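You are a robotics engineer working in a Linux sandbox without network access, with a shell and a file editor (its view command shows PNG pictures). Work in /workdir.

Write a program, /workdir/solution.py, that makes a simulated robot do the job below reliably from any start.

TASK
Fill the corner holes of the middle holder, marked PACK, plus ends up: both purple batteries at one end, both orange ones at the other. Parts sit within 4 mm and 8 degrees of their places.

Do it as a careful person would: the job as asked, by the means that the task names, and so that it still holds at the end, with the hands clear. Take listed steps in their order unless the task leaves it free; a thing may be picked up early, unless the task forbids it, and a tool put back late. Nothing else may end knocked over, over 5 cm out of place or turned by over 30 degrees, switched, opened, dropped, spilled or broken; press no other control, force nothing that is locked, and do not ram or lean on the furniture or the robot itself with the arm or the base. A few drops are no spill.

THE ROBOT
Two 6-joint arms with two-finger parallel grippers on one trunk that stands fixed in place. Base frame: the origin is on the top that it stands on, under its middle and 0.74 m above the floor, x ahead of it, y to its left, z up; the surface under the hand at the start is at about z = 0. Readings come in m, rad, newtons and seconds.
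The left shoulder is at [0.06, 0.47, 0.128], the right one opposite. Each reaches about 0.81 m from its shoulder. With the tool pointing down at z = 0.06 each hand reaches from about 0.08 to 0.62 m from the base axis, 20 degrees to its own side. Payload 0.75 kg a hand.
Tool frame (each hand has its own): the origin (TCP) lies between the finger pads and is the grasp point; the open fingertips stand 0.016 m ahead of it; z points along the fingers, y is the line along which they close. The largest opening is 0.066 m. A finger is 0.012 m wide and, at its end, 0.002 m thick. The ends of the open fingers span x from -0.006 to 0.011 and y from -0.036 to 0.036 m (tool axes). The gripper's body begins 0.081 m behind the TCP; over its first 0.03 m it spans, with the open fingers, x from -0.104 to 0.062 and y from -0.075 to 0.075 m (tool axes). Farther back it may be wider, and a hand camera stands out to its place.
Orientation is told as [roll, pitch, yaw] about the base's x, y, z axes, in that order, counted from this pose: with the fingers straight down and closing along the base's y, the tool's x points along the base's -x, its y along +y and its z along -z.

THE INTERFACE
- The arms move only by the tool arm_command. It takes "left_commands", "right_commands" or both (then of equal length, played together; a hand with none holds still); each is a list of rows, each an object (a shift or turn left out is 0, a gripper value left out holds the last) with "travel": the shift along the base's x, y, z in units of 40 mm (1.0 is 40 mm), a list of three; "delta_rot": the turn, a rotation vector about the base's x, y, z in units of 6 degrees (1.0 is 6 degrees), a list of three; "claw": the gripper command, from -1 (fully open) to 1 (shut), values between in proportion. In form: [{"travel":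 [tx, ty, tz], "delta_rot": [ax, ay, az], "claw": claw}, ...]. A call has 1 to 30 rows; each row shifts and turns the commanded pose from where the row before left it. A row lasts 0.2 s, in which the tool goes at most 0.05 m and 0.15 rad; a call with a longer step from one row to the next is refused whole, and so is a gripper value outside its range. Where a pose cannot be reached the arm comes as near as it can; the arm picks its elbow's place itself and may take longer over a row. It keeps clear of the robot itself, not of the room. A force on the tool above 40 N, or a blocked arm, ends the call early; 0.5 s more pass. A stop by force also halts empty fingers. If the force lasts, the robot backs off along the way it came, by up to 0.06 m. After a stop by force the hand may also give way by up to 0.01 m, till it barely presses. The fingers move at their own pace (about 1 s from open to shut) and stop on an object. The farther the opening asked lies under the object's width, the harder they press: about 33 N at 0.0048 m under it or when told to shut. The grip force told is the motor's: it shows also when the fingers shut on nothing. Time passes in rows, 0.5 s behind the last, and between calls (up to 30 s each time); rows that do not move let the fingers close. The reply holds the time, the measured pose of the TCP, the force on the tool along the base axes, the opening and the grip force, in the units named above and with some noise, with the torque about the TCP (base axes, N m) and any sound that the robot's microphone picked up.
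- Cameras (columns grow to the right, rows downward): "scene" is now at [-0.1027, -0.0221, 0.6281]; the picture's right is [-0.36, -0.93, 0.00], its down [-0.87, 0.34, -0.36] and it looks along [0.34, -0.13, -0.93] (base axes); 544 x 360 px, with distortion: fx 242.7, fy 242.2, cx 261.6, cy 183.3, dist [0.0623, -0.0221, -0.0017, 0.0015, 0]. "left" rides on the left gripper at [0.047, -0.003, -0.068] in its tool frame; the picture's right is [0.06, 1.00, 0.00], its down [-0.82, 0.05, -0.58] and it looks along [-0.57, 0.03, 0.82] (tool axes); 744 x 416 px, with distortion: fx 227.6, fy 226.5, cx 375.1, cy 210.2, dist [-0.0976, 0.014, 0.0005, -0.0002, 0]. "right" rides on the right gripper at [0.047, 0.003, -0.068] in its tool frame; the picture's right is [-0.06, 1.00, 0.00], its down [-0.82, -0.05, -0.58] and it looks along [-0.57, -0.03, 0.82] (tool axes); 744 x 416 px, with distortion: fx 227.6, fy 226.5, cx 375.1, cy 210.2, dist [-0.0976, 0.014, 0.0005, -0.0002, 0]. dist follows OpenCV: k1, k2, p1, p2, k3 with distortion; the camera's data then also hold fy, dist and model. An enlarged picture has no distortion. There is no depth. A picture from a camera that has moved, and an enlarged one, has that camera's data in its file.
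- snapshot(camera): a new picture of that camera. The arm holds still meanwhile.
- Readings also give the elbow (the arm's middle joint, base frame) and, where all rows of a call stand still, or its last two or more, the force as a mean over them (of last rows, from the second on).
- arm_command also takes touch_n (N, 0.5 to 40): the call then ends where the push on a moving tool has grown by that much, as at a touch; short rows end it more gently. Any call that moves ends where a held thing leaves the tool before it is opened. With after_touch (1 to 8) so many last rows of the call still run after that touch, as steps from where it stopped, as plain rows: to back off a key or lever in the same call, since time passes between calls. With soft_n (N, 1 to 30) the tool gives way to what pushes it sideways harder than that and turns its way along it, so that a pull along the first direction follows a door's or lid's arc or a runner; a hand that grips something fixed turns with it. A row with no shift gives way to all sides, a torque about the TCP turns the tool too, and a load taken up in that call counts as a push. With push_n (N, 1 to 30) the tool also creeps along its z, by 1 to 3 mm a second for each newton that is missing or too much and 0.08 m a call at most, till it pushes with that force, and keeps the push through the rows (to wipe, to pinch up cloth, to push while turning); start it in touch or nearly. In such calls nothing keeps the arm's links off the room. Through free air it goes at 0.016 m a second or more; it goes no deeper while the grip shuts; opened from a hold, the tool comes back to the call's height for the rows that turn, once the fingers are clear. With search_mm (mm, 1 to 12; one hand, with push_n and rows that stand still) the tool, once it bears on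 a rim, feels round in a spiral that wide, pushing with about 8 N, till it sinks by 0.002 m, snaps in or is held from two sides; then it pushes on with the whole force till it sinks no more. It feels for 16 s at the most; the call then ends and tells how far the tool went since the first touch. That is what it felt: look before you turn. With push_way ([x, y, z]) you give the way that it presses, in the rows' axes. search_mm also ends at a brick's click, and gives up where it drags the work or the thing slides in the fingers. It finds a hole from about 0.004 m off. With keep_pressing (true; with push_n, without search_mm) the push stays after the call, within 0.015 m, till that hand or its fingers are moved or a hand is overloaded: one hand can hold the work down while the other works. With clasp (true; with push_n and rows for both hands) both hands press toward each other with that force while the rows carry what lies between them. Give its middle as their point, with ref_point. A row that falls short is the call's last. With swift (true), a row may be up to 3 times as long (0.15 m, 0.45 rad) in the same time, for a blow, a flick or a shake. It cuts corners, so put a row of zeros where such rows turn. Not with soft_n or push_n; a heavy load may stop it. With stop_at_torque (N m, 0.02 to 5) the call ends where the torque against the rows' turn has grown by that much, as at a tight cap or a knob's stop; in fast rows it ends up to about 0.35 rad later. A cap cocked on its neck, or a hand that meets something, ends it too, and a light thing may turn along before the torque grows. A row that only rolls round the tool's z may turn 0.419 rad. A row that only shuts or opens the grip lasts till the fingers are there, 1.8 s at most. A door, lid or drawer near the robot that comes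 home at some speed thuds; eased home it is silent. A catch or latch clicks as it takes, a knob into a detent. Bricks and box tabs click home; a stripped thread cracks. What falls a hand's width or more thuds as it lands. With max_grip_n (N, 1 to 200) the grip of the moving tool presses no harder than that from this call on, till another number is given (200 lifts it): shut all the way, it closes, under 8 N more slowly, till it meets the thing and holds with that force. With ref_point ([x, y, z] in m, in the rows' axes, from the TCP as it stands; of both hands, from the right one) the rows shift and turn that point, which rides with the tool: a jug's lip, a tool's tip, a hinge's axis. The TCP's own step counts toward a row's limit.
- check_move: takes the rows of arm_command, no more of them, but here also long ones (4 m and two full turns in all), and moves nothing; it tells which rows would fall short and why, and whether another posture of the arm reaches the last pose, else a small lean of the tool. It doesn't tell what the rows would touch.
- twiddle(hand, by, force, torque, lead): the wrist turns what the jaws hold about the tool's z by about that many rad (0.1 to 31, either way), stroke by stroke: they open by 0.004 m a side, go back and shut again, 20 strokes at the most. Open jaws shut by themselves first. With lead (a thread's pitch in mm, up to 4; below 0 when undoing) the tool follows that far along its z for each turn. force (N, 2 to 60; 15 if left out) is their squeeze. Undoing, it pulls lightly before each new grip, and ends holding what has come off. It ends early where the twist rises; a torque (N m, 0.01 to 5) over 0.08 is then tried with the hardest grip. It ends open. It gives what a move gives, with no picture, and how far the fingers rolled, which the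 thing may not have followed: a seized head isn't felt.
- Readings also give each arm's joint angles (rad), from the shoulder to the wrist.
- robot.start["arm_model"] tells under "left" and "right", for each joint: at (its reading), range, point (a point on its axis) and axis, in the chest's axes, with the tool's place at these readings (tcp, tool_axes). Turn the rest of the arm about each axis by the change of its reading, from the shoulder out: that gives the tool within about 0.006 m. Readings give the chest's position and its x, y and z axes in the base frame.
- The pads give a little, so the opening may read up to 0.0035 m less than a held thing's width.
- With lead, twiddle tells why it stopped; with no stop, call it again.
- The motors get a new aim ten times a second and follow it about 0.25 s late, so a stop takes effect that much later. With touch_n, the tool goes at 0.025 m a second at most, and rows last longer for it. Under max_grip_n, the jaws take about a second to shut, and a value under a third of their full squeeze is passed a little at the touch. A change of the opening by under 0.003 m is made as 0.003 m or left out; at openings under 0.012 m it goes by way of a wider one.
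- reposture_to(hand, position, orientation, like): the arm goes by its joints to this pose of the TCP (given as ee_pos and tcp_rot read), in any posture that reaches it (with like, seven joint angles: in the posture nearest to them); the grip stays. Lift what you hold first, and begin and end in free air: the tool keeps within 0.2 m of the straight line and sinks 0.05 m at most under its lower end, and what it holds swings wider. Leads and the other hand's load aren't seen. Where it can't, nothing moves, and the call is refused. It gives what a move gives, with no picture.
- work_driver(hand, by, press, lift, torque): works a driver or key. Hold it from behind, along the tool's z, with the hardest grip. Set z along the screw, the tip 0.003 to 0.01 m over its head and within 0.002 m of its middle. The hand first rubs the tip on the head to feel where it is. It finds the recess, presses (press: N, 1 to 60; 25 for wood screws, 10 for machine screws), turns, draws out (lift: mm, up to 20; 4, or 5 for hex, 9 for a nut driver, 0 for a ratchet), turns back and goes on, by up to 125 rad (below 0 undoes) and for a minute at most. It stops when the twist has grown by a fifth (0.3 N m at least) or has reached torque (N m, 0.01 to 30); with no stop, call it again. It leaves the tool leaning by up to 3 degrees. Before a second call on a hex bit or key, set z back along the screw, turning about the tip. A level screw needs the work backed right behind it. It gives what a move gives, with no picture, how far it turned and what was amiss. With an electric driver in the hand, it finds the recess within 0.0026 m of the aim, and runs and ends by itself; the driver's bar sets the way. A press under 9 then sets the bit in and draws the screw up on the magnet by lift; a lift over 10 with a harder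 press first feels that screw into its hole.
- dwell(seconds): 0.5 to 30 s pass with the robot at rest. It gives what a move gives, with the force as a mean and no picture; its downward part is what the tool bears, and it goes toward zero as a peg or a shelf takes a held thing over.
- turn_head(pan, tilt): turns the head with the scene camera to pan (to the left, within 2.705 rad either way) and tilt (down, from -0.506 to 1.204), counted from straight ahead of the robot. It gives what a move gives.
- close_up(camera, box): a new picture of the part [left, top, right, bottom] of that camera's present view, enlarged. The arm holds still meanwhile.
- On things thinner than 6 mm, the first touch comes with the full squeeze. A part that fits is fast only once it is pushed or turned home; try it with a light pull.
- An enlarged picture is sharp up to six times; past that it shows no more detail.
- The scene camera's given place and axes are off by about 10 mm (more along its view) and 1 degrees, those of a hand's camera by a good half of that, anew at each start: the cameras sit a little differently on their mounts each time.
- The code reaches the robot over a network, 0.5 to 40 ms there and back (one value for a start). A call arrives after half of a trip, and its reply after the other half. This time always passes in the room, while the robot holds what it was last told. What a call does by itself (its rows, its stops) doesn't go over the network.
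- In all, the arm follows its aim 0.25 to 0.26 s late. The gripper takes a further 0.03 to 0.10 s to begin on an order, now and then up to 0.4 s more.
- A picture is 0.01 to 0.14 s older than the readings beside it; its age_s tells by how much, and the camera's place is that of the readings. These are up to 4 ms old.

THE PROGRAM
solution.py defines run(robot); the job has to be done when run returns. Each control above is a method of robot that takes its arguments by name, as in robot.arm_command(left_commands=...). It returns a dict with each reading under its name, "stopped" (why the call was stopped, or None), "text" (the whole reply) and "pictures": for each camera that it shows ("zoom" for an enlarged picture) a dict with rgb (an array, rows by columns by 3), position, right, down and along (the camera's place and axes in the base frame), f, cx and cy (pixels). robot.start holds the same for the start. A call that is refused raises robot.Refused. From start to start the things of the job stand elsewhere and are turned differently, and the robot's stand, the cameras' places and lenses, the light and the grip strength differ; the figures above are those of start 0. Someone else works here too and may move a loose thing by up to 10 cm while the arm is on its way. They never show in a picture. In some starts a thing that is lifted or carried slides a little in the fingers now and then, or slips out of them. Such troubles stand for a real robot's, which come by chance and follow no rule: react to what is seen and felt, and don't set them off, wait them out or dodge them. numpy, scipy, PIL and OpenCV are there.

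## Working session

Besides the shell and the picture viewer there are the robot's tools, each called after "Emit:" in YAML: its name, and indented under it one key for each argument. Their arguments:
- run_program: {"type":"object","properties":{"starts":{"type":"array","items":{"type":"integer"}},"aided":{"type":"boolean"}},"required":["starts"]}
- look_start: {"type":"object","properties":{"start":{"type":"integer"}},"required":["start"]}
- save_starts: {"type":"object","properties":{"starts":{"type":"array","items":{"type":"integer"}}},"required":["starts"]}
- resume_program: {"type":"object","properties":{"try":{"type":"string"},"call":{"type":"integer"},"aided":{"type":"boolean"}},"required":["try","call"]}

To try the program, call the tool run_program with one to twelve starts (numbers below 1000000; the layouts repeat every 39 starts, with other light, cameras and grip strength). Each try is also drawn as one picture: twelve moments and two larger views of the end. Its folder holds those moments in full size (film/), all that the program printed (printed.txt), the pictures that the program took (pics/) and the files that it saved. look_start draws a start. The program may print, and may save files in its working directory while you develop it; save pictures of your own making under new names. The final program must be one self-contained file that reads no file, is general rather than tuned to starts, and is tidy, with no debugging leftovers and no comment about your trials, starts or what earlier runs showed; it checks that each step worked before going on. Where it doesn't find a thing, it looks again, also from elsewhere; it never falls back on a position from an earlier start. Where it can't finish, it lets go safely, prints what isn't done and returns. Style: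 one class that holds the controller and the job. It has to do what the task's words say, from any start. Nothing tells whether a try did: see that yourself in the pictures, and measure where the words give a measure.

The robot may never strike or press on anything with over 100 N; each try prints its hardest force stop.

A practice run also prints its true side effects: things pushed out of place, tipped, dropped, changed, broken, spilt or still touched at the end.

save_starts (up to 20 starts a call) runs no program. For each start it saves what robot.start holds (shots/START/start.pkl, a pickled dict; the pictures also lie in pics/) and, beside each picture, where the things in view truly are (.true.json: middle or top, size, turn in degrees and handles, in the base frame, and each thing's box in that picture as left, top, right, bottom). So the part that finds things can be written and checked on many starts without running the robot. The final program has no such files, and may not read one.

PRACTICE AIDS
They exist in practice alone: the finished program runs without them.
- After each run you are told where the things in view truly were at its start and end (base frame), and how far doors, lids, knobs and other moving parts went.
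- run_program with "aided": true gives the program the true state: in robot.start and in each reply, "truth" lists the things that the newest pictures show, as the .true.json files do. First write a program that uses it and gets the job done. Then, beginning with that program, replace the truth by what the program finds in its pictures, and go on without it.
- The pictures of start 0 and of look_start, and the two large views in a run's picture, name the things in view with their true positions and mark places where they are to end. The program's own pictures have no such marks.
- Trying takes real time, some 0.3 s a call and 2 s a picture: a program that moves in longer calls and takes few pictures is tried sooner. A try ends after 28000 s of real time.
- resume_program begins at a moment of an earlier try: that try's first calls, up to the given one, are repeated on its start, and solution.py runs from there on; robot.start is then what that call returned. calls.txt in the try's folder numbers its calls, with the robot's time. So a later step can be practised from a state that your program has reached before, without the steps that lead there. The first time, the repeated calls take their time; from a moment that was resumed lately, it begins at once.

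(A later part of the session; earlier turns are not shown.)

```bash
cd /workdir && sed -n 860,1250p solution.py
```

```text
            self.rise(hand, -0.003)
            push = self.reading[hand.name + "_ft_force"][2]
            stalled = stalled + 1 if height - hand.read[0][2] < 0.0012 else 0
            if stalled == 3 or (len(pushes) > 1 and push > np.median(pushes) + 4.5):
                return self.send(hand, [hand.joints + free_lead])
            pushes.append(push)
        raise RuntimeError("found nothing to set the battery on")

    def set_grip(self, hand, opening):
        claw = float(np.clip(1 - 2 * opening / self.OPEN, -1, 1))
        for _ in range(3):
            self.note(self.robot.arm_command(**{hand.name + "_commands": [{"claw": claw}]}))
            if abs(self.opening(hand) - opening) < 0.004 or self.reading[hand.name + "_grip_force"] > 8:
                return

    # ------------------------------------------------------------ finding ways

    @staticmethod
    def stretch(hand, place):
        return np.linalg.norm(place[:2] - hand.shoulder)

    def drawn_in(self, hand, place):
        """The place, drawn toward the shoulder if a hand that points down could not get there."""
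        most = np.sqrt(0.585 ** 2 - (place[2] + 0.07) ** 2)
        share = min(1.0, most / self.stretch(hand, place))
        return np.r_[hand.shoulder + (place[:2] - hand.shoulder) * share, place[2]]

    def room(self, pose, opening):
        """How far a hand at this pose stays from the trunk and from everything on the table."""
        body = pose[0] + BODY_POINTS @ pose[1].T
        points = np.vstack([body, pose[0] + finger_points(opening) @ pose[1].T])
        return min([gap_to_trunk(points), gap_to_posts(body, self.clutter, 0.015, 0.08), body[:, 2].min() - 0.005]
                   + [gap_to_holder(points, holder) for holder in self.holders]
                   + [gap_to_rod(points, *ends_of(battery), RADIUS) for battery in self.batteries + self.seated()])

    def is_passable(self, hand, stops):
        """Whether the arm can go straight from stop to stop: wrist bent, clear of its limits and of the trunk."""
        stops = [self.pose(hand)] + stops
        poses, joints = through(stops), hand.joints
        for pose in poses:
            joints = self.joints_for(hand, pose, joints)
            if joints is None or joints[WRIST_BEND] < min(0.2, hand.joints[WRIST_BEND] - 0.02):
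                return False
        if np.any((joints < hand.arm.range[:, 0] + 0.15) | (joints > hand.arm.range[:, 1] - 0.15)):
            return False
        gaps = [gap_to_trunk(place + BODY_POINTS @ axes.T) for place, axes in stops[:1] + poses]
        if min(gaps) < min(0.02, gaps[0], gaps[-1]) - 0.002:
            return False
        return "short" not in self.robot.check_move(**{hand.name + "_commands": rows_through(stops)})["text"]

    def travel(self, hand, pose, then=()):
        """Go to a pose over the tops of all things, if a way leads there and on through `then`."""
        here = self.pose(hand)
        points = np.vstack([BODY_POINTS, [TIP_AHEAD * UP], *([ends_of(hand.held)] if hand.held else [])])
        tops = [ends_of(battery)[:, 2].max() for battery in self.batteries] + [FLOOR + LENGTH]
        hanging = max(-(points @ axes[2]).min() for axes in (here[1], pose[1], FINGERS_DOWN))
        safe = max(tops) + 0.025 + hanging
        start, end = (self.drawn_in(hand, np.r_[place[:2], max(place[2], safe)]) for place in (here[0], pose[0]))
        out, back = (np.r_[max(place[0], 0.2), place[1:]] for place in (start, end))
        middle = (out + back) / 2
        untwisted = middle, tool_axes(bearing(middle[:2] - hand.shoulder))
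        for detour in ([], [untwisted], [(out, here[1]), untwisted, (back, pose[1])]):
            stops = [(start, here[1]), *detour, (end, pose[1]), pose]
            if self.is_passable(hand, stops + list(then)):
                self.follow(hand, through([here] + stops))
                return True
        return False

    def hover(self, hand, place, yaw):
        """Bring the tool to a place, pointing down and turned as near to this yaw as can be."""
        place = self.drawn_in(hand, np.asarray(place))
        turns = (tool_axes(yaw + off) for off in np.radians([0, 30, -30, 60, -60, 90, -90, 135, -135]))
        return any(gap_to_trunk(place + BODY_POINTS @ axes.T) > 0.02 and self.travel(hand, (place, axes))
                   for axes in turns)

    def unwind(self, hand, place):
        """Go by the joints to a place, pointing down, from a posture that no straight way leads out of."""
        here = self.pose(hand)[0]
        if here[2] < 0.15:
            self.move(hand, self.drawn_in(hand, np.r_[here[:2], 0.17]))
        like = np.zeros(7)
        like[hand.arm.used] = inverse(hand.arm, place, FINGERS_DOWN, hand.arm.at)
        self.note(self.robot.reposture_to(hand=hand.name, position=place.tolist(), orientation=[0.0, 0.0, 0.0],
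                                          like=like.tolist()))
        arrived = np.linalg.norm(hand.read[0] - place) < 0.03
        hand.aim = inverse(hand.arm, place, FINGERS_DOWN, hand.joints) if arrived else hand.joints
        hand.slack = np.zeros(6)

    def park(self, hand):
        place = np.array([0.33, 0.45 * hand.side, 0.22])
        if np.linalg.norm(self.pose(hand)[0] - place) > 0.04 and not self.hover(hand, place, 0.0):
            self.unwind(hand, place)

    # ------------------------------------------------------------ looking

    def box_round(self, camera, rays):
        """The part of a camera's picture that holds these directions (camera axes)."""
        lens = self.lenses[camera]
        xy = np.clip(rays[:, :2] / np.maximum(rays[:, 2:], 0.02), -2.0, 2.0)
        square = np.minimum((xy ** 2).sum(1, keepdims=True), 4.0)
        k1, k2 = lens.get("dist", (0.0, 0.0))[:2]
        where = xy * (1 + k1 * square + k2 * square ** 2) * lens["f"] + [lens["cx"], lens["cy"]]
        size = np.array(lens["rgb"].shape[1::-1])
        half = size * np.clip((np.ptp(where, axis=0) / size).max(), 1 / 6, 1) / 2
        middle = np.clip((where.min(0) + where.max(0)) / 2, half, size - half)
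        return np.rint(np.r_[middle - half, middle + half]).astype(int).tolist()

    def picture(self, camera, box):
        shot = self.robot.close_up(camera=camera, box=box)["pictures"]["zoom"]
        return SimpleNamespace(rgb=shot["rgb"].astype(np.float32) * self.gains[camera], f=shot["f"],
                               centre=np.array([shot["cx"], shot["cy"]]), eye=np.array(shot["position"]),
                               axes=camera_axes(shot))

    def look(self, hand, points, margin):
        """A close picture of these points (base frame) and a margin round them."""
        place, axes = self.pose(hand)
        rays = ((np.atleast_2d(points) - place) @ axes - hand.mount[0]) @ hand.mount[1].T
        corners = margin * np.array([[1, 1, 0], [-1, -1, 0]])
        view = self.picture(hand.name, self.box_round(hand.name, (rays[:, None] + corners).reshape(-1, 3)))
        axes = view.axes.T @ hand.given_mount[1]
        self.note_pose(hand, view.eye - axes @ hand.given_mount[0], axes)
        return self.placed(hand, view)

    def placed(self, hand, view):
        """A hand camera's view from where the tool is now believed to be."""
        place, axes = self.pose(hand)
        return SimpleNamespace(**{**vars(view), "eye": place + axes @ hand.mount[0], "axes": hand.mount[1] @ axes.T})

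    @staticmethod
    def from_tool(hand, view):
        """A hand camera's view, told in the tool frame."""
        return SimpleNamespace(**{**vars(view), "eye": hand.mount[0], "axes": hand.mount[1]})

    def adopt(self, hand, found):
        """Take over the lean and height that a fit has told; the thing keeps its place by the tool."""
        axes = found.view.axes.T @ hand.mount[1]
        place = found.view.eye - axes @ hand.mount[0]
        shift = np.r_[(self.pose(hand)[0] - place)[:2], 0.0]
        lean, offset = axes @ hand.read[1].T, place + shift - hand.read[0]
        if np.linalg.norm(rotvec_of(lean)) > 0.22 or abs(offset[2]) > 0.028:
            raise RuntimeError(f"the {hand.name} camera's view does not agree with the arm's readings")
        hand.lean, hand.offset = lean, offset
        found.view = moved(found.view, shift=shift)
        if hasattr(found, "xy"):
            found.xy = found.xy + shift[:2]
        else:
            found.foot = found.foot + shift
        return found

    def balance(self, camera, view):
        """Set a camera's colour gains from a view that shows mostly table."""
        colours = view.rgb.reshape(-1, 3)[::7]
        red, blue = colours[:, 0], colours[:, 2]
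        table = colours[(red > 1.2 * blue) & (red > 0.5 * np.median(red))]
        change = np.float32(TABLE_RGB / np.median(table, axis=0))
        self.gains[camera] = self.gains[camera] * change
        view.rgb *= change

    def calibrate(self, hand):
        """Find the hand camera's true place from the open fingertips, with the table behind them."""
        self.set_grip(hand, self.OPEN)
        for x, y in ((0.27, 0.12), (0.22, 0.22), (0.33, 0.03), (0.2, 0.08)):
            if self.hover(hand, [x, y * hand.side, 0.16], 0.0):
                place, axes = self.pose(hand)
                tips = finger_outline(self.opening(hand))[:, 0]
                view = self.from_tool(hand, self.look(hand, place + tips @ axes.T, 0.02))
                self.balance(hand.name, view)
                spin, shift, share = fit_mount(view, self.opening(hand))
                if share > 0.88:
                    hand.mount, hand.calibrated = (view.eye + shift, view.axes @ spin.T), True
                    return
        raise RuntimeError(f"the {hand.name} camera does not show the fingertips clearly")

    # ------------------------------------------------------------ knowing where things are

    def survey(self):
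        """Move the arms aside and find the holders and batteries with the head camera."""
        for hand in self.hands:
            self.park(hand)
        self.note(self.robot.turn_head(pan=0.0, tilt=1.204))
        width, height = np.array(self.lenses["scene"]["rgb"].shape[1::-1]) // 3
        tiles = [self.picture("scene", [int(v) for v in (left, top, left + width, top + height)])
                 for top in (height // 2, height // 2 + height - 2) for left in (2, width, 2 * width - 2)]
        plan = plan_view(tiles, np.array([-0.1, -0.58]), np.array([0.55, 0.58]), 0.0009)
        self.balance("scene", plan)
        self.holders = seek_holders(plan, np.array([0.2, 0.0]), np.array([0.28, 0.5]))[:3]
        self.name_pack()
        self.batteries = find_batteries(plan, self.holders, self.seated())
        places = clutter(plan)
        for holder in self.holders:
            places = places[np.linalg.norm(places - holder.xy, axis=1) > 0.1]
        for battery in self.batteries:
            places = places[np.linalg.norm(places - middle_of(battery)[:2], axis=1) > 0.05]
        self.clutter = places[(places[:, 0] > 0.2) & (abs(places[:, 1]) < 0.52)]
        self.look_around()
        if not self.pack:
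            raise RuntimeError("did not find the three holders")
        self.wanted = self.wanted or self.share_out_ends()

    def sees_all(self):
        colours = [battery.colour for battery in self.batteries + self.seated()]
        return self.pack and all(colours.count(colour) >= 2 for colour in COLOURS)

    def look_around(self):
        """Search with the hand cameras, from the far side, for what the head does not see."""
        for x, y, yaw in ((0.2, 0.06, 2.6), (0.2, 0.28, 2.6), (0.06, 0.2, 1.0), (0.3, 0.2, 0.0)):
            for hand in self.hands:
                if not self.sees_all() and self.hover(hand, [x, y * hand.side, 0.22], -yaw * hand.side):
                    self.set_grip(hand, self.OPEN)
                    place = self.pose(hand)[0] * [1, 1, 0]
                    self.notice(hand, self.look(hand, place, 0.25), place, 0.2)
                    self.name_pack()
                    self.park(hand)

    def notice(self, hand, view, place, reach):
        """Take over the things that a hand camera shows round a place; returns the batteries."""
        for guess in seek_holders(view, place, reach):
            holder = fit_holder(view, guess, (0.07, 0.01), 0.004, self.covers(hand, self.pack))
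            if holder.score < 0.72:
                continue
            known = min(self.holders, key=lambda old: np.linalg.norm(old.xy - holder.xy), default=None)
            if known and np.linalg.norm(known.xy - holder.xy) < 0.12:
                known.xy, known.yaw = holder.xy, known.yaw + wrap(holder.yaw - known.yaw, np.pi)
            else:
                self.holders.append(holder)
        seen = [battery for battery in find_batteries(view, self.holders, self.seated())
                if np.linalg.norm((middle_of(battery) - place)[:2]) < reach]
        for battery in seen:
            self.forget(battery, 0.055)
        self.batteries += seen
        return seen

    def forget(self, battery, within):
        """Strike the known battery nearest to this one from the list."""
        known = nearest(self.batteries, battery, within)
        self.batteries = [other for other in self.batteries if other is not known]

    def name_pack(self):
        """PACK is the holder between the other two; later, the one that stands nearest to where it stood."""
        if self.pack:
            pack = min(self.holders, key=lambda one: np.linalg.norm(one.xy - self.pack.xy), default=self.pack)
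            pack = pack if np.linalg.norm(pack.xy - self.pack.xy) < 0.14 else self.pack
            pack.yaw, self.pack = self.pack.yaw + wrap(pack.yaw - self.pack.yaw, np.pi), pack
            self.holders = [pack] + [one for one in self.holders if one is not pack]
        elif len(self.holders) >= 3:
            three = self.holders[:3]
            self.pack = min(three, key=lambda one: sum(np.linalg.norm(one.xy - other.xy) for other in three))

    def share_out_ends(self):
        """The colour for each corner hole: each colour gets the end of PACK nearer to its batteries."""
        side = sum(base_to_holder(self.pack, battery.foot)[0] * (1 if battery.colour == COLOURS[0] else -1)
                   for battery in self.batteries)
        return {hole: COLOURS[int((HOLES[hole, 0] > 0) != (side > 0))] for hole in CORNERS}

    def seat_of(self, hole):
        """The battery that belongs in a corner hole, as it stands there."""
        return in_hole(self.wanted[hole], self.pack, hole)

    def foot_in(self, hole):
        return self.seat_of(hole).foot

    def seated(self):
        return [self.seat_of(hole) for hole in self.filled]

    def next_hole(self, colour):
        """The free hole of this colour that lies farthest from the trunk."""
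        free = [hole for hole in CORNERS if self.wanted[hole] == colour and hole not in self.filled]
        return max(free, key=lambda hole: self.foot_in(hole)[0], default=None)

    def tries_at(self, place):
        return sum(np.linalg.norm((place - earlier)[:2]) < 0.03 for earlier in self.tried)

    def next_battery(self):
        """The loose battery to take next: one on PACK first, one that gave trouble last."""
        def rank(battery):
            middle = middle_of(battery)
            on_pack = np.all(abs(base_to_holder(self.pack, middle)[:2]) < TOP_HALF + 0.004)
            return self.tries_at(middle) - 3 * on_pack + (battery.score < 0.5) + 0.5 * (not is_upright(battery))

        needed = [battery for battery in self.batteries if self.next_hole(battery.colour) is not None]
        return min(needed, key=rank, default=None)

    def reaches_pack(self, hand):
        return all(self.stretch(hand, self.foot_in(hole)) < 0.575 for hole in CORNERS)

    def may_fetch(self, hand, place):
        """Whether a place is within a hand's reach, and not round the far side of the mast."""
        return 0.09 < self.stretch(hand, place) < 0.64 and (place[0] > 0.08 or place[1] * hand.side > 0)

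    def free_spots(self, hand, reach):
        """Bare spots within this reach, the best first: roomy, near, and open to a hand that reaches PACK."""
        taken = np.vstack([self.clutter] + [middle_of(battery)[:2] for battery in self.batteries]
                          + [holder_to_base(holder, HOLES * 1.8)[:, :2] for holder in self.holders])
        spots = [spot for spot in np.mgrid[0.18:0.41:0.025, -0.4:0.41:0.025].reshape(2, -1).T
                 if 0.28 < self.stretch(hand, spot) < reach]
        placers = [one for one in self.hands if self.reaches_pack(one)]

        def merit(spot):
            room = np.linalg.norm(taken - spot, axis=1).min()
            handy = any(self.stretch(one, spot) < 0.555 for one in placers)
            return min(room, 0.15) + 0.08 * handy - 0.1 * np.linalg.norm(spot - self.pose(hand)[0][:2])

        return sorted(spots, key=merit, reverse=True)[:30]

    # ------------------------------------------------------------ taking a battery

    def sight(self, hand, battery, margin=0.013, either_way=False):
        """Measure a resting battery with the hand camera."""
        view = self.look(hand, ends_of(battery), margin)
        found = fit_battery(view, battery, (0.04, 0.006), 0.004, self.holders)
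        if found.score < 0.65 or either_way:
            sought = seek_battery(view, battery, margin, self.holders, either_way)
            found = sought if sought.score > found.score + 0.05 else found
        if found.score < 0.45:
            raise RuntimeError(f"lost sight of the {battery.colour} battery")
        return self.adopt(hand, found)

    def inspect(self, hand, battery):
        """Hover over where the head saw a battery and find out how it and its neighbours rest."""
        self.set_grip(hand, self.OPEN)
        hand.lean, hand.offset = hand.usual
        place = middle_of(battery) * [1, 1, 0]
        clear_of_mast = place * max(1.0, 0.1 / np.linalg.norm(place))
        if not self.hover(hand, clear_of_mast + self.HOVER * UP, 0.0):
            raise RuntimeError(f"found no way to the {battery.colour} battery")
        view = self.look(hand, place + TOP * UP, 0.085)
        battery = nearest(self.notice(hand, view, place, 0.11), battery, 0.11)
        if not battery:
            raise RuntimeError("the battery is no longer where the head saw it")
        guesses = look_alikes(view, battery) if is_upright(battery) else [battery]
        found = max((fit_battery(view, guess, (0.07, 0.01), 0.004, self.holders) for guess in guesses),
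                    key=lambda fit: fit.score + 0.3 * is_borne(fit, self.holders)
                    - ((hand.offset[2] + fit.raised) / 0.025) ** 2)
        if found.score < 0.4:
            raise RuntimeError(f"cannot make out how the {battery.colour} battery rests")
        found = self.adopt(hand, found)
        self.notice(hand, found.view, place, 0.11)
        self.forget(found, 0.02)
        return found

    def grip_pose(self, battery, grip):
        """The tool's pose for a grip; its yaw counts from the way a lying battery's minus end points."""
        if is_upright(battery):
            axes = tool_axes(grip.yaw, grip.tilt)
            return battery.foot + self.GRIP_HEIGHT * UP - PADS_AHEAD * axes[:, 2], axes
        axes = tool_axes(bearing(-battery.axis) + grip.yaw, grip.tilt)
        tips = middle_of(battery) + grip.along * battery.axis + (0.005 * np.sin(grip.tilt) - RADIUS + 0.002) * UP
        return tips - TIP_AHEAD * axes[:, 2], axes

    def approach(self, hand, battery, grips):
        """Go over the battery for the grip that leaves most room; returns that grip, or None."""
        def merit(grip):
            place, axes = self.grip_pose(battery, grip)
            room = min(self.room((place + rise * UP, axes), grip.opening + 0.002) for rise in (0.0, 0.015, 0.03))
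            turned = np.linalg.norm(rotvec_of(axes @ FINGERS_DOWN.T))
            awkward = 0.001 * turned + 0.018 * abs(grip.tilt) + 0.3 * grip.width
            return min(room, 0.02) - awkward if room > 0.001 else -1.0

        for value, grip in sorted(((merit(grip), grip) for grip in grips), key=lambda entry: -entry[0]):
            place, axes = self.grip_pose(battery, grip)
            if value > -1.0 and self.travel(hand, (place + 0.045 * UP, axes), [(place, axes)]):
                return grip
        return None

    def grasp(self, hand, battery, grip):
        """Come down round the battery under the camera's eye, and shut the fingers on it."""
        self.set_grip(hand, grip.opening)
        for rise, within in ((0.027, 0.003), (0.0, 0.0022)):
            for _ in range(4):
                place, axes = self.grip_pose(battery, grip)
                self.move(hand, place + rise * UP, axes, 0.008)
                battery = self.sight(hand, battery)
                miss = self.grip_pose(battery, grip)[0] + rise * UP - self.pose(hand)[0]
                if abs(miss).max() < within:
                    break
            if abs(miss).max() > 0.005:
                raise RuntimeError(f"could not bring the fingers round the {battery.colour} battery")
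        place, axes = self.pose(hand)
        self.set_grip(hand, 0.0)
        if not -0.005 < self.opening(hand) - grip.width < 0.003:
            raise RuntimeError(f"the fingers did not shut squarely on the {battery.colour} battery")
        middle, axis = (middle_of(battery) - place) @ axes * [1, 0, 1], battery.axis @ axes
        axis = unit(axis * [1, 0, 1]) if grip.width < LENGTH else axis
        hand.held = new_battery(battery.colour, middle - LENGTH / 2 * axis, axis)
        self.rise(hand, battery.hidden + 0.012, 0.004)

    def track_held(self, hand, view, hidden=0.0, trust=0.1):
        """Measure the battery in the fingers anew; the old place stands unless a new one fits better."""
        view = self.from_tool(hand, view)
        unmoved, found = (fit_held(view, hand.held, reach, hidden) for reach in (0.0004, 0.002))
        if found.score < 0.65:
```

```bash
cd /workdir && sed -n 1250,1630p solution.py
```

```text
        if found.score < 0.65:
            fits = [fit_held(view, shifted_in_pads(hand.held, slid, swung), 0.003, hidden)
                    for slid in np.arange(-0.02, 0.013, 0.004) for swung in np.radians([0, -8, 8, -17, 17])]
            found = fit_held(view, max([found] + fits, key=lambda fit: fit.score), 0.001, hidden)
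        if found.score > max(0.45, unmoved.score + trust):
            hand.held = found
        return max(found.score, unmoved.score) > 0.45

    def check_held(self, hand):
        return self.track_held(hand, self.look(hand, ends_of(self.carried(hand)), 0.022), trust=-1.0)

    @staticmethod
    def holds_well(hand):
        """Whether the battery points straight out of the fingers, and far enough to go into a hole."""
        return hand.held.axis[2] < -0.97 and 0.038 < hand.held.foot[2] < 0.058

    def let_go(self, hand, opening):
        self.set_grip(hand, opening)
        hand.held = None
        self.rise(hand, 0.04, 0.006)

    def laying_poses(self, hand, standing):
        """Poses that put the held battery on the table, those with most room now and for the next grip first.

        A slanting hand needs a way at right angles to its arm, so a lying battery is laid along that.
        """
        straight = hand.held.axis[2] < -0.9
        options = []
        for spot, angle in product(self.free_spots(hand, 0.54 if straight else 0.43), (90, -90, 60, -60, 120, -120)):
            yaw = bearing(spot - hand.shoulder) + np.radians(angle) * hand.side
            axes = tool_axes(yaw if standing else yaw - bearing(FINGERS_DOWN @ hand.held.axis))
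            axis = UP if standing else heading(yaw)
            axes = turn(swing(axes @ hand.held.axis, axis)) @ axes
            middle = np.r_[spot, LENGTH / 2 if standing else RADIUS]
            pose = middle - axes @ middle_of(hand.held), axes
            rooms = [self.room(pose, self.opening(hand) + 0.02)] * 2
            if not standing:
                ways = (new_battery(hand.held.colour, middle - LENGTH / 2 * way, way) for way in (axis, -axis))
                rooms = [min(rooms[0], self.room(self.grip_pose(way, self.SLANTING), self.STRADDLE)) for way in ways]
            if rooms[0] > 0.002:
                options.append((np.minimum(rooms, 0.02) @ [2.0, 1.0], pose))
        return [pose for _, pose in sorted(options, key=lambda option: -round(option[0], 2))]

    def set_down(self, hand):
        """Put the held battery on a free spot: standing if the grip allows that, else lying."""
        standing = hand.held.axis[2] < -0.45
        if not any(self.travel(hand, (place + 0.018 * UP, axes), [(place, axes)])
                   for place, axes in self.laying_poses(hand, standing)[:40]):
            self.park(hand)
            raise RuntimeError("found no way to a free spot")
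        if standing and self.check_held(hand):
            self.steer(hand, np.zeros(3), swing(self.carried(hand).axis, UP))
        self.lower_to_touch(hand, 0.05)
        self.let_go(hand, min(self.opening(hand) + 0.02, self.OPEN))

    def face_plus_end(self, hand, battery):
        """Slant the hand behind a lying battery's plus end; returns the battery and whether that could be done."""
        minus_seen = False
        for _ in range(2):
            if self.approach(hand, battery, [self.SLANTING]):
                battery = self.sight(hand, battery, 0.04, either_way=True)
                minus_seen = end_face(battery.view, battery, "minus")[1] > 0
                if not minus_seen:
                    return battery, shows_plus(battery)
            elif minus_seen:
                break
            else:
                battery = turned_on_table(battery, np.pi)
        return battery, False

    def stand_up(self, hand, battery):
        """Stand a lying battery on its minus end; where there is no room for that, lay it in the open."""
        battery, faced = self.face_plus_end(hand, battery)
        grip = self.SLANTING
        if not faced:
            across = [new_grip(self.LOOSE, yaw, along=along) for yaw in (0.0, np.pi) for along in (0.0, -0.014, 0.014)]
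            by_ends = [new_grip(self.OPEN, yaw, tilt, width=LENGTH)
                       for yaw in np.radians([-90, 90]) for tilt in np.radians([0, 28])]
            grip = self.approach(hand, battery, across + by_ends)
            if not grip:
                raise RuntimeError(f"there is no room for the fingers round the {battery.colour} battery")
            battery = self.sight(hand, battery, 0.035)
        self.grasp(hand, battery, grip)
        self.set_down(hand)

    def take(self, hand, battery):
        """Take a standing battery by its plus end."""
        tilts = np.radians([0] if battery.hidden else [0, -25, 25])
        grip = self.approach(hand, battery, [new_grip(self.STRADDLE, yaw, tilt) for tilt in tilts
                                             for yaw in np.radians(range(0, 360, 15))])
        if not grip:
            raise RuntimeError(f"there is no room for the hand round the {battery.colour} battery")
        battery = self.sight(hand, battery, 0.025)
        if not shows_plus(battery):
            raise RuntimeError(f"the {battery.colour} battery does not show its plus end")
        self.grasp(hand, battery, grip)
        if not self.check_held(hand):
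            raise RuntimeError("cannot make out the battery in the fingers")

    # ------------------------------------------------------------ filling a hole

    def hand_covers(self, hand):
        """The fingers and what they hold, as bodies that hide things from the hand's camera."""
        place, axes = self.pose(hand)
        fingers = finger_points(self.opening(hand))
        return ([place + fingers[side * fingers[:, 1] > 0] @ axes.T for side in (-1, 1)]
                + ([body_of(self.carried(hand))] if hand.held else []))

    def covers(self, hand, pack):
        """The bodies that may hide parts of PACK from a hand's camera, if PACK stands so."""
        return self.hand_covers(hand) + [body_of(in_hole(self.wanted[hole], pack, hole)) for hole in self.filled]

    def pack_fits(self, hand, view, reach):
        """Fits of PACK: first where it was, then anywhere within reach, at last from other camera heights."""
        yield fit_holder(view, self.pack, (0.05, 0.01), 0.003, self.covers(hand, self.pack))
        yield fit_holder(view, self.pack, (0.07, 0.01), 0.007, self.covers(hand, self.pack))
        for raised in (0.0, 0.012, -0.012):
            seen_from = moved(view, shift=raised * UP)
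            for guess in seek_holders(seen_from, self.pack.xy, reach, 0.25, 0.012):
                guess.yaw = self.pack.yaw + wrap(guess.yaw - self.pack.yaw, np.pi)
                yield fit_holder(seen_from, guess, (0.07, 0.01), 0.005, self.covers(hand, guess))

    def measure_pack(self, hand, view, reach):
        """Fit PACK in a hand camera's view, and take over what the fit tells."""
        found = SimpleNamespace(score=0.0)
        for fit in self.pack_fits(hand, view, reach):
            found = fit if fit.score > found.score else found
            if found.score > 0.75:
                break
        if found.score < 0.5:
            raise RuntimeError("lost sight of PACK")
        found = self.adopt(hand, found)
        self.pack.xy, self.pack.yaw = found.xy, found.yaw

    def occupants(self, hand, view):
        """The colour that stands in each corner hole of PACK, or None; holes that are hidden are left out."""
        shown = {}
        for hole in CORNERS:
            points = ring(self.foot_in(hole) + SHOULDER * UP, UP, 0.0055)
            points = points[in_sight(view, points, self.hand_covers(hand))]
            if len(points) > 20:
                shown[hole] = next((colour for colour in COLOURS if share_of(view, colour, points) > 0.25), None)
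        return shown

    def look_over_pack(self, hand):
        """Measure PACK from beyond it, where the fingers do not hide it, or else from higher up."""
        yaw = wrap(self.pack.yaw - np.pi / 2, np.pi)
        for beyond, height, margin in ((0.05, self.HOVER, 0.1), (0.08, self.HOVER + 0.04, 0.17)):
            if self.hover(hand, np.r_[self.pack.xy, height] + beyond * heading(yaw), yaw):
                view = self.look(hand, np.r_[self.pack.xy, TOP], margin)
                if self.attempt(self.measure_pack, hand, view, 0.11):
                    hand.usual = hand.lean, hand.offset
                    return self.placed(hand, view)
        raise RuntimeError("did not get a view of PACK")

    def view_pack(self, hand):
        """What the corners of PACK hold. It looks alike from both ends, so they also tell which end is which."""
        shown = self.occupants(hand, self.look_over_pack(hand))
        turned = {len(HOLES) - 1 - hole: colour for hole, colour in shown.items()}
        as_is, as_turned = (sum(one.get(hole) == self.wanted[hole] for hole in self.filled) for one in (shown, turned))
        if as_turned > as_is:
            self.pack.yaw, shown = self.pack.yaw + np.pi, turned
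        self.filled = {hole for hole in self.filled if shown.get(hole, self.wanted[hole]) == self.wanted[hole]}
        return shown

    def watch(self, hand, hole):
        """Where the held battery's foot is from the middle of a hole's rim, and the battery's axis."""
        points = np.vstack([holder_to_base(self.pack, HOLES), ends_of(self.carried(hand))])
        view = self.look(hand, points, 0.014)
        self.measure_pack(hand, view, 0.03)
        if not self.track_held(hand, view, max(TOP - self.carried(hand).foot[2], 0.0)):
            raise RuntimeError("cannot make out the battery in the fingers")
        battery = self.carried(hand)
        return battery.foot - holder_to_base(self.pack, HOLES[hole]), battery.axis

    def carry_over(self, hand, hole):
        """Bring the held battery over its hole, with the fingers closing along the holder."""
        for _ in range(3):
            rim = holder_to_base(self.pack, HOLES[hole])
            square = wrap(self.pack.yaw - np.pi / 2, np.pi)
            for yaw in square + np.radians([0, 25, -25, 180, 155, 205, 50, -50]):
                axes = turn(swing(tool_axes(yaw) @ hand.held.axis, UP)) @ tool_axes(yaw)
                high, low = (rim + rise * UP - axes @ hand.held.foot for rise in (0.049, FLOOR - TOP))
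                if (gap_to_trunk(low + BODY_POINTS @ axes.T) > 0.005
                        and self.travel(hand, (high, axes), [(low, axes)])):
                    break
            else:
                raise RuntimeError("found no way to PACK")
            self.measure_pack(hand, self.look(hand, np.r_[self.pack.xy, TOP], 0.1), 0.11)
            if np.linalg.norm(holder_to_base(self.pack, HOLES[hole]) - rim) < 0.03:
                return
        raise RuntimeError("PACK does not stay in its place")

    def line_up(self, hand, hole, frame):
        """Hold the battery leaning, with its low edge just over the hole."""
        leaning = turn(self.LEAN * frame[1]) @ UP
        goal, within = np.array([-0.0015, 0.0, 0.0055]), np.array([0.001, 0.0007, 0.0025])
        battery = self.carried(hand)
        foot, axis = battery.foot - holder_to_base(self.pack, HOLES[hole]), battery.axis
        if foot[2] > 0.03:
            self.steer(hand, np.r_[-foot[:2], 0.0], step=0.01)
            self.steer(hand, (goal + 0.008 * UP) @ frame - foot * UP, swing(axis, leaning), 0.008)
        for tries in range(12):
            foot, axis = self.watch(hand, hole)
            if not self.holds_well(hand):
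                raise RuntimeError("the battery has shifted too far in the fingers")
            miss, spin = goal - frame @ foot, swing(axis, leaning)
            crooked = np.linalg.norm(spin) > 0.05
            if crooked or abs(miss[2]) > within[2] or abs(miss).max() > 0.005:
                self.steer(hand, miss @ frame, spin * crooked, 0.003)
            elif np.any(abs(miss) > within * (1 + 0.08 * tries)):
                self.nudge(hand, (miss * (abs(miss) > 0.7 * within)) @ frame)
            else:
                return foot
        raise RuntimeError("could not hold the battery still over its hole")

    def thread(self, hand, hole):
        """Dip the leaning battery's low edge into the hole and twist it to and fro; True once it slips in."""
        toward = unit(np.r_[hand.shoulder - self.foot_in(hole)[:2], 0.0])
        frame = np.array([toward, np.cross(UP, toward), UP])
        self.steer(hand, (-0.002 - self.line_up(hand, hole, frame)[2]) * UP)
        for tries in range(9):
            ahead, aside, height = frame @ self.watch(hand, hole)[0]
            if height < -0.0035:
                return True
            if not -0.006 < ahead < 0.0018 or abs(aside) > 0.003:
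                return False
            if tries % 2:
                self.steer(hand, -0.002 * UP)
            else:
                shift = [max(-0.0005 - ahead, 0.0), -aside * (abs(aside) > 0.0006), 0.0]
                self.nudge(hand, shift @ frame, self.TWIST)
        return False

    def seat(self, hand, hole):
        """Right the threaded battery and lower it; True once it has been let go at the bottom."""
        battery = self.carried(hand)
        aside = (holder_to_base(self.pack, HOLES[hole]) - battery.foot) * [1, 1, 0]
        self.steer(hand, aside - 0.008 * UP, swing(battery.axis, UP))
        depth = -self.watch(hand, hole)[0][2]
        if depth < 0.007:
            self.nudge(hand, np.zeros(3), self.TWIST)
            depth = -self.watch(hand, hole)[0][2]
        for _ in range(3):
            left = min(TOP - FLOOR - 0.002, hand.held.foot[2] - TIP_AHEAD - 0.005) - depth
            if depth < 0.007 or left < 0.0025:
                break
            self.steer(hand, -min(left, 0.012) * UP, step=0.003)
            depth = -self.watch(hand, hole)[0][2]
        if depth > 0.014:
            self.let_go(hand, self.LOOSE)
        return depth > 0.014

    def confirm(self, hand, hole):
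        """See from above that the hole holds its battery, down, upright and with the plus end up."""
        seat = self.seat_of(hole)
        view = self.look(hand, np.vstack([holder_to_base(self.pack, HOLES), ends_of(seat)]), 0.016)
        self.measure_pack(hand, view, 0.03)
        seat, view = self.seat_of(hole), self.placed(hand, view)
        found = fit_battery(view, seat, (0.002, 0.004), 0.002, self.holders)
        miss = found.foot - seat.foot - (found.view.eye - view.eye)
        if found.score < 0.45 or abs(miss).max() > 0.003 or not shows_plus(found):
            raise RuntimeError(f"the {seat.colour} battery does not sit in its hole")
        self.filled.add(hole)

    def insert(self, hand):
        shown = self.view_pack(hand)
        hole = self.next_hole(hand.held.colour)
        if shown.get(hole):
            raise RuntimeError("the hole is not empty")
        self.carry_over(hand, hole)
        for _ in range(4):
            if self.thread(hand, hole) and self.seat(hand, hole):
                return self.confirm(hand, hole)
            self.rise(hand, TOP + 0.015 - self.carried(hand).foot[2], 0.003)
        raise RuntimeError("the battery did not find its hole")

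    # ------------------------------------------------------------ the job

    def bring(self, battery):
        """Take one battery a step further: into its hole if it stands, else onto its foot."""
        start, seat = middle_of(battery), self.foot_in(self.next_hole(battery.colour))
        hands = sorted((hand for hand in self.hands if self.may_fetch(hand, start)),
                       key=lambda hand: max(self.stretch(hand, start), self.stretch(hand, seat)))
        if not hands:
            raise RuntimeError(f"the {battery.colour} battery is out of reach")
        hand = hands[self.tries_at(start) // 2 % len(hands)]
        self.tried.append(start)
        battery = self.inspect(hand, battery)
        for hole in CORNERS:
            if battery.hidden and nearest([battery], self.seat_of(hole), 0.008):
                return self.confirm(hand, hole)
        if not is_upright(battery):
            return self.stand_up(hand, battery)
        self.take(hand, battery)
        if self.stretch(hand, seat) < 0.575 and self.holds_well(hand):
            self.insert(hand)
        else:
            self.set_down(hand)

    def draw_up(self, hand):
        """After a setback: free the fingers of what they are not meant to hold, and lift them clear."""
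        if self.opening(hand) < RADIUS:
            hand.held = None
        if self.pose(hand)[0][2] < 0.1:
            if not hand.held and RADIUS < self.opening(hand) < self.LOOSE - 0.004:
                self.set_grip(hand, self.LOOSE)
            self.rise(hand, 0.045, 0.005)

    def empty_hand(self, hand):
        """The last resort for a held battery: lower it to a bare spot of the table, however it points."""
        if not any(self.hover(hand, np.r_[spot, 0.1], 0.0) for spot in self.free_spots(hand, 0.5)):
            raise RuntimeError(f"found no place to let go of the {hand.held.colour} battery")
        self.lower_to_touch(hand, 0.1)
        self.let_go(hand, self.OPEN)

    def final_check(self):
        """See all four batteries in their holes at once, and take the hand away."""
        hand = min(self.hands, key=lambda one: self.stretch(one, self.pack.xy))
        self.set_grip(hand, self.OPEN)
        self.view_pack(hand)
        self.park(hand)
        if len(self.filled) < len(CORNERS):
            raise RuntimeError("a battery is no longer in its hole")
        self.done = True

    def one_round(self):
        """Look at the table and deal with one battery, or check the finished job."""
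        for hand in self.hands:
            if hand.held:
                self.set_down(hand)
            if not hand.calibrated:
                self.calibrate(hand)
                self.park(hand)
        self.survey()
        battery = self.next_battery()
        if battery:
            self.bring(battery)
        elif len(self.filled) == len(CORNERS):
            self.final_check()
        else:
            raise RuntimeError("found no battery for the holes that are still empty")

    def attempt(self, step, *arguments):
        """Try a step and tell what went wrong, if anything; True if it worked."""
        try:
            step(*arguments)
        except (RuntimeError, ValueError, cv2.error, self.robot.Refused) as trouble:
            print("Setback:", trouble)
            return False
        return True

    def give_up(self):
        """Leave the hands empty and out of the way, and tell what is missing."""
        for hand in self.hands:
            if hand.held:
                self.attempt(self.empty_hand, hand)
            self.attempt(self.park, hand)
        seated = [battery.colour for battery in self.seated()]
        missing = " and ".join(f"{2 - seated.count(one)} {one}" for one in COLOURS if seated.count(one) < 2)
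        print(f"Not done: PACK still lacks {missing}." if missing else "Not done: the last check of PACK.")

    def work(self):
        for hand in self.hands:
            self.attempt(self.park, hand)
        for _ in range(self.ROUNDS):
            if not self.attempt(self.one_round):
                for hand in self.hands:
                    self.attempt(self.draw_up, hand)
            if self.done:
                print("Done: all four corner holes of PACK hold their batteries, plus ends up.")
                return
        self.give_up()


def run(robot):
    BatteryPacker(robot).work()
```

```bash
cd /workdir && d=runs/038_start27340; awk '$2>=98 && $2<=225' $d/calls.txt | cut -c1-220 | tr '\n' ';' | cut -c1-6000; echo; ls $d/pics | grep png | wc -l; ls $d/pics | grep png | sed -n 100,260p | tr '\n' ' '; cat dev/resume.py; cat dev/lg.sh; cat build.sh
```

```text
110 100.8 s arm_command;111 101.9 s turn_head;112 101.9 s close_up;113 101.9 s close_up;114 101.9 s close_up;115 102.0 s close_up;116 102.0 s close_up;117 102.0 s close_up;118 104.2 s arm_command;119 104.2 s check_move;120 107.8 s arm_command;121 107.8 s close_up;122 108.5 s check_move;123 109.8 s arm_command;124 109.8 s close_up;125 111.0 s arm_command;126 112.1 s arm_command;127 112.2 s close_up;128 113.5 s arm_command;129 113.5 s close_up;130 114.7 s arm_command;131 115.8 s arm_command;132 115.8 s close_up;133 115.9 s check_move;134 118.2 s arm_command;135 118.2 s close_up;136 118.4 s check_move;137 119.9 s arm_command;138 119.9 s close_up;139 120.6 s arm_command;140 122.4 s arm_command;141 122.4 s close_up;142 123.8 s arm_command;143 123.8 s close_up;144 124.6 s arm_command;145 124.6 s close_up;146 126.0 s arm_command;147 126.0 s close_up;148 128.6 s arm_command;149 131.0 s arm_command;150 131.0 s check_move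;151 134.9 s arm_command;152 135.9 s turn_head;153 135.9 s close_up;154 136.0 s close_up;155 136.0 s close_up;156 136.0 s close_up;157 136.1 s close_up;158 136.1 s close_up;159 138.5 s arm_command;160 138.5 s check_move;161 142.4 s arm_command;162 142.5 s close_up;163 142.9 s close_up;164 143.0 s check_move;165 146.9 s arm_command;166 148.0 s turn_head;167 148.0 s close_up;168 148.0 s close_up;169 148.0 s close_up;170 148.1 s close_up;171 148.1 s close_up;172 148.1 s close_up;173 149.9 s arm_command;174 149.9 s check_move;175 153.8 s arm_command;176 153.9 s close_up;177 154.3 s close_up;178 154.4 s check_move;179 158.3 s arm_command;180 159.3 s turn_head;181 159.4 s close_up;182 159.4 s close_up;183 159.4 s close_up;184 159.4 s close_up;185 159.5 s close_up;186 159.5 s close_up;187 161.9 s arm_command;188 162.0 s check_move;189 166.7 s arm_command;190 166.7 s close_up;191 167.2 s close_up;192 167.3 s check_move;193 172.0 s arm_command;194 173.1 s turn_head;195 173.1 s close_up;196 173.1 s close_up;197 173.1 s close_up;198 173.1 s close_up;199 173.2 s close_up;200 173.2 s close_up;201 174.9 s arm_command;202 175.0 s check_move;203 179.1 s arm_command;204 179.1 s close_up;205 181.2 s check_move;206 186.7 s arm_command;207 186.8 s close_up;208 187.9 s arm_command;209 189.1 s arm_command;210 189.1 s close_up;211 190.4 s arm_command;212 190.5 s close_up;213 191.6 s arm_command;214 192.8 s arm_command;215 192.8 s close_up;216 192.9 s check_move;217 195.6 s arm_command;218 195.6 s close_up;219 196.2 s check_move;220 198.5 s arm_command;221 198.8 s arm_command;222 198.8 s check_move;223 202.4 s arm_command;224 203.4 s turn_head;225 203.4 s close_up;226 203.4 s close_up;227 203.5 s close_up;228 203.5 s close_up;229 203.5 s close_up;230 203.6 s close_up;231 204.7 s check_move;232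 210.0 s arm_command;233 211.5 s arm_command;234 211.6 s close_up;235 211.8 s check_move;236 217.2 s arm_command;237 217.9 s arm_command;238 217.9 s check_move;239 222.8 s arm_command;240 222.9 s close_up;241 223.3 s close_up;242 223.4 s check_move;

373
189_zoom.png 190_zoom.png 191_zoom.png 192_zoom.png 193_zoom.png 194_zoom.png 198_zoom.png 199_zoom.png 204_zoom.png 205_zoom.png 206_zoom.png 207_zoom.png 208_zoom.png 209_zoom.png 214_zoom.png 215_zoom.png 219_zoom.png 220_zoom.png 221_zoom.png 222_zoom.png 223_zoom.png 224_zoom.png 229_zoom.png 232_zoom.png 236_zoom.png 238_zoom.png 241_zoom.png 244_zoom.png 252_zoom.png 253_zoom.png 254_zoom.png 255_zoom.png 256_zoom.png 257_zoom.png 261_zoom.png 268_zoom.png 269_zoom.png 274_zoom.png 275_zoom.png 276_zoom.png 277_zoom.png 278_zoom.png 279_zoom.png 283_zoom.png 290_zoom.png 291_zoom.png 295_zoom.png 296_zoom.png 297_zoom.png 298_zoom.png 299_zoom.png 300_zoom.png 305_zoom.png 308_zoom.png 311_zoom.png 313_zoom.png 335_zoom.png 336_zoom.png 337_zoom.png 338_zoom.png 339_zoom.png 340_zoom.png 344_zoom.png 348_zoom.png 352_zoom.png 355_zoom.png 357_zoom.png 364_zoom.png 382_zoom.png 383_zoom.png 384_zoom.png 385_zoom.png 386_zoom.png 387_zoom.png 391_zoom.png 394_zoom.png 398_zoom.png 400_zoom.png 402_zoom.png 405_zoom.png 408_zoom.png 411_zoom.png 428_zoom.png 429_zoom.png 430_zoom.png 431_zoom.png 432_zoom.png 433_zoom.png 437_zoom.png 440_zoom.png 443_zoom.png 445_zoom.png 448_zoom.png 451_zoom.png 454_zoom.png 457_zoom.png 475_zoom.png 476_zoom.png 477_zoom.png 478_zoom.png 479_zoom.png 480_zoom.png 484_zoom.png 487_zoom.png 490_zoom.png 492_zoom.png 495_zoom.png 498_zoom.png 501_zoom.png 518_zoom.png 519_zoom.png 520_zoom.png 521_zoom.png 522_zoom.png 523_zoom.png 527_zoom.png 531_zoom.png 534_zoom.png 536_zoom.png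 538_zoom.png 540_zoom.png 543_zoom.png 546_zoom.png 564_zoom.png 565_zoom.png 566_zoom.png 567_zoom.png 568_zoom.png 569_zoom.png 573_zoom.png 576_zoom.png 579_zoom.png 581_zoom.png 583_zoom.png 586_zoom.png 589_zoom.png 592_zoom.png 610_zoom.png 611_zoom.png 612_zoom.png 613_zoom.png 614_zoom.png 615_zoom.png 619_zoom.png 622_zoom.png 625_zoom.png 627_zoom.png 629_zoom.png 633_zoom.png 636_zoom.png 639_zoom.png 655_zoom.png 656_zoom.png 657_zoom.png 658_zoom.png 659_zoom.png 660_zoom.png 664_zoom.png 668_zoom.png 671_zoom.png 673_zoom.png # dev harness: begin in the middle of an earlier try (START = its start number)
class Wrap:
    def __init__(s,robot,n): s.r=robot; s.start=pickle.load(open(f'/workdir/shots/{n}/start.pkl','rb')); s.Refused=robot.Refused
    def __getattr__(s,k): return getattr(s.r,k)
def run(robot):
    s=Dev(Wrap(robot,START)); s.ROUNDS=8; s.note(robot.start)
    for h in s.hands: h.aim=h.joints
    s.work(); print(''.join(s.stats),s.notes,'Fmax',s.fmax)
#!/bin/bash
# short log: dev/lg.sh RUNDIR
grep -v '^    [a-z]' runs/$1/log.txt | grep -v "^  pack\|thread True\|^  confirm\|== t" | sed -E "s/\['[po][SL].*$//; s/\['attempt', //; s/TRUE .*\((.{5}, \[[^]]*\], [-0-9.]*, 90)\).*/TRUE \1/; s/TRUE \[.*//; s/  +/ /g" | grep -v '^ *$' | cut -c1-170
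#!/bin/bash
cd /workdir
if [ -n "$1" ]; then cat $(ls src/*.py | grep -v 90_) dev/devlog.py "$@" > solution.py; else cat src/*.py > solution.py; fi
python3 -m py_compile solution.py && wc -l solution.py
```

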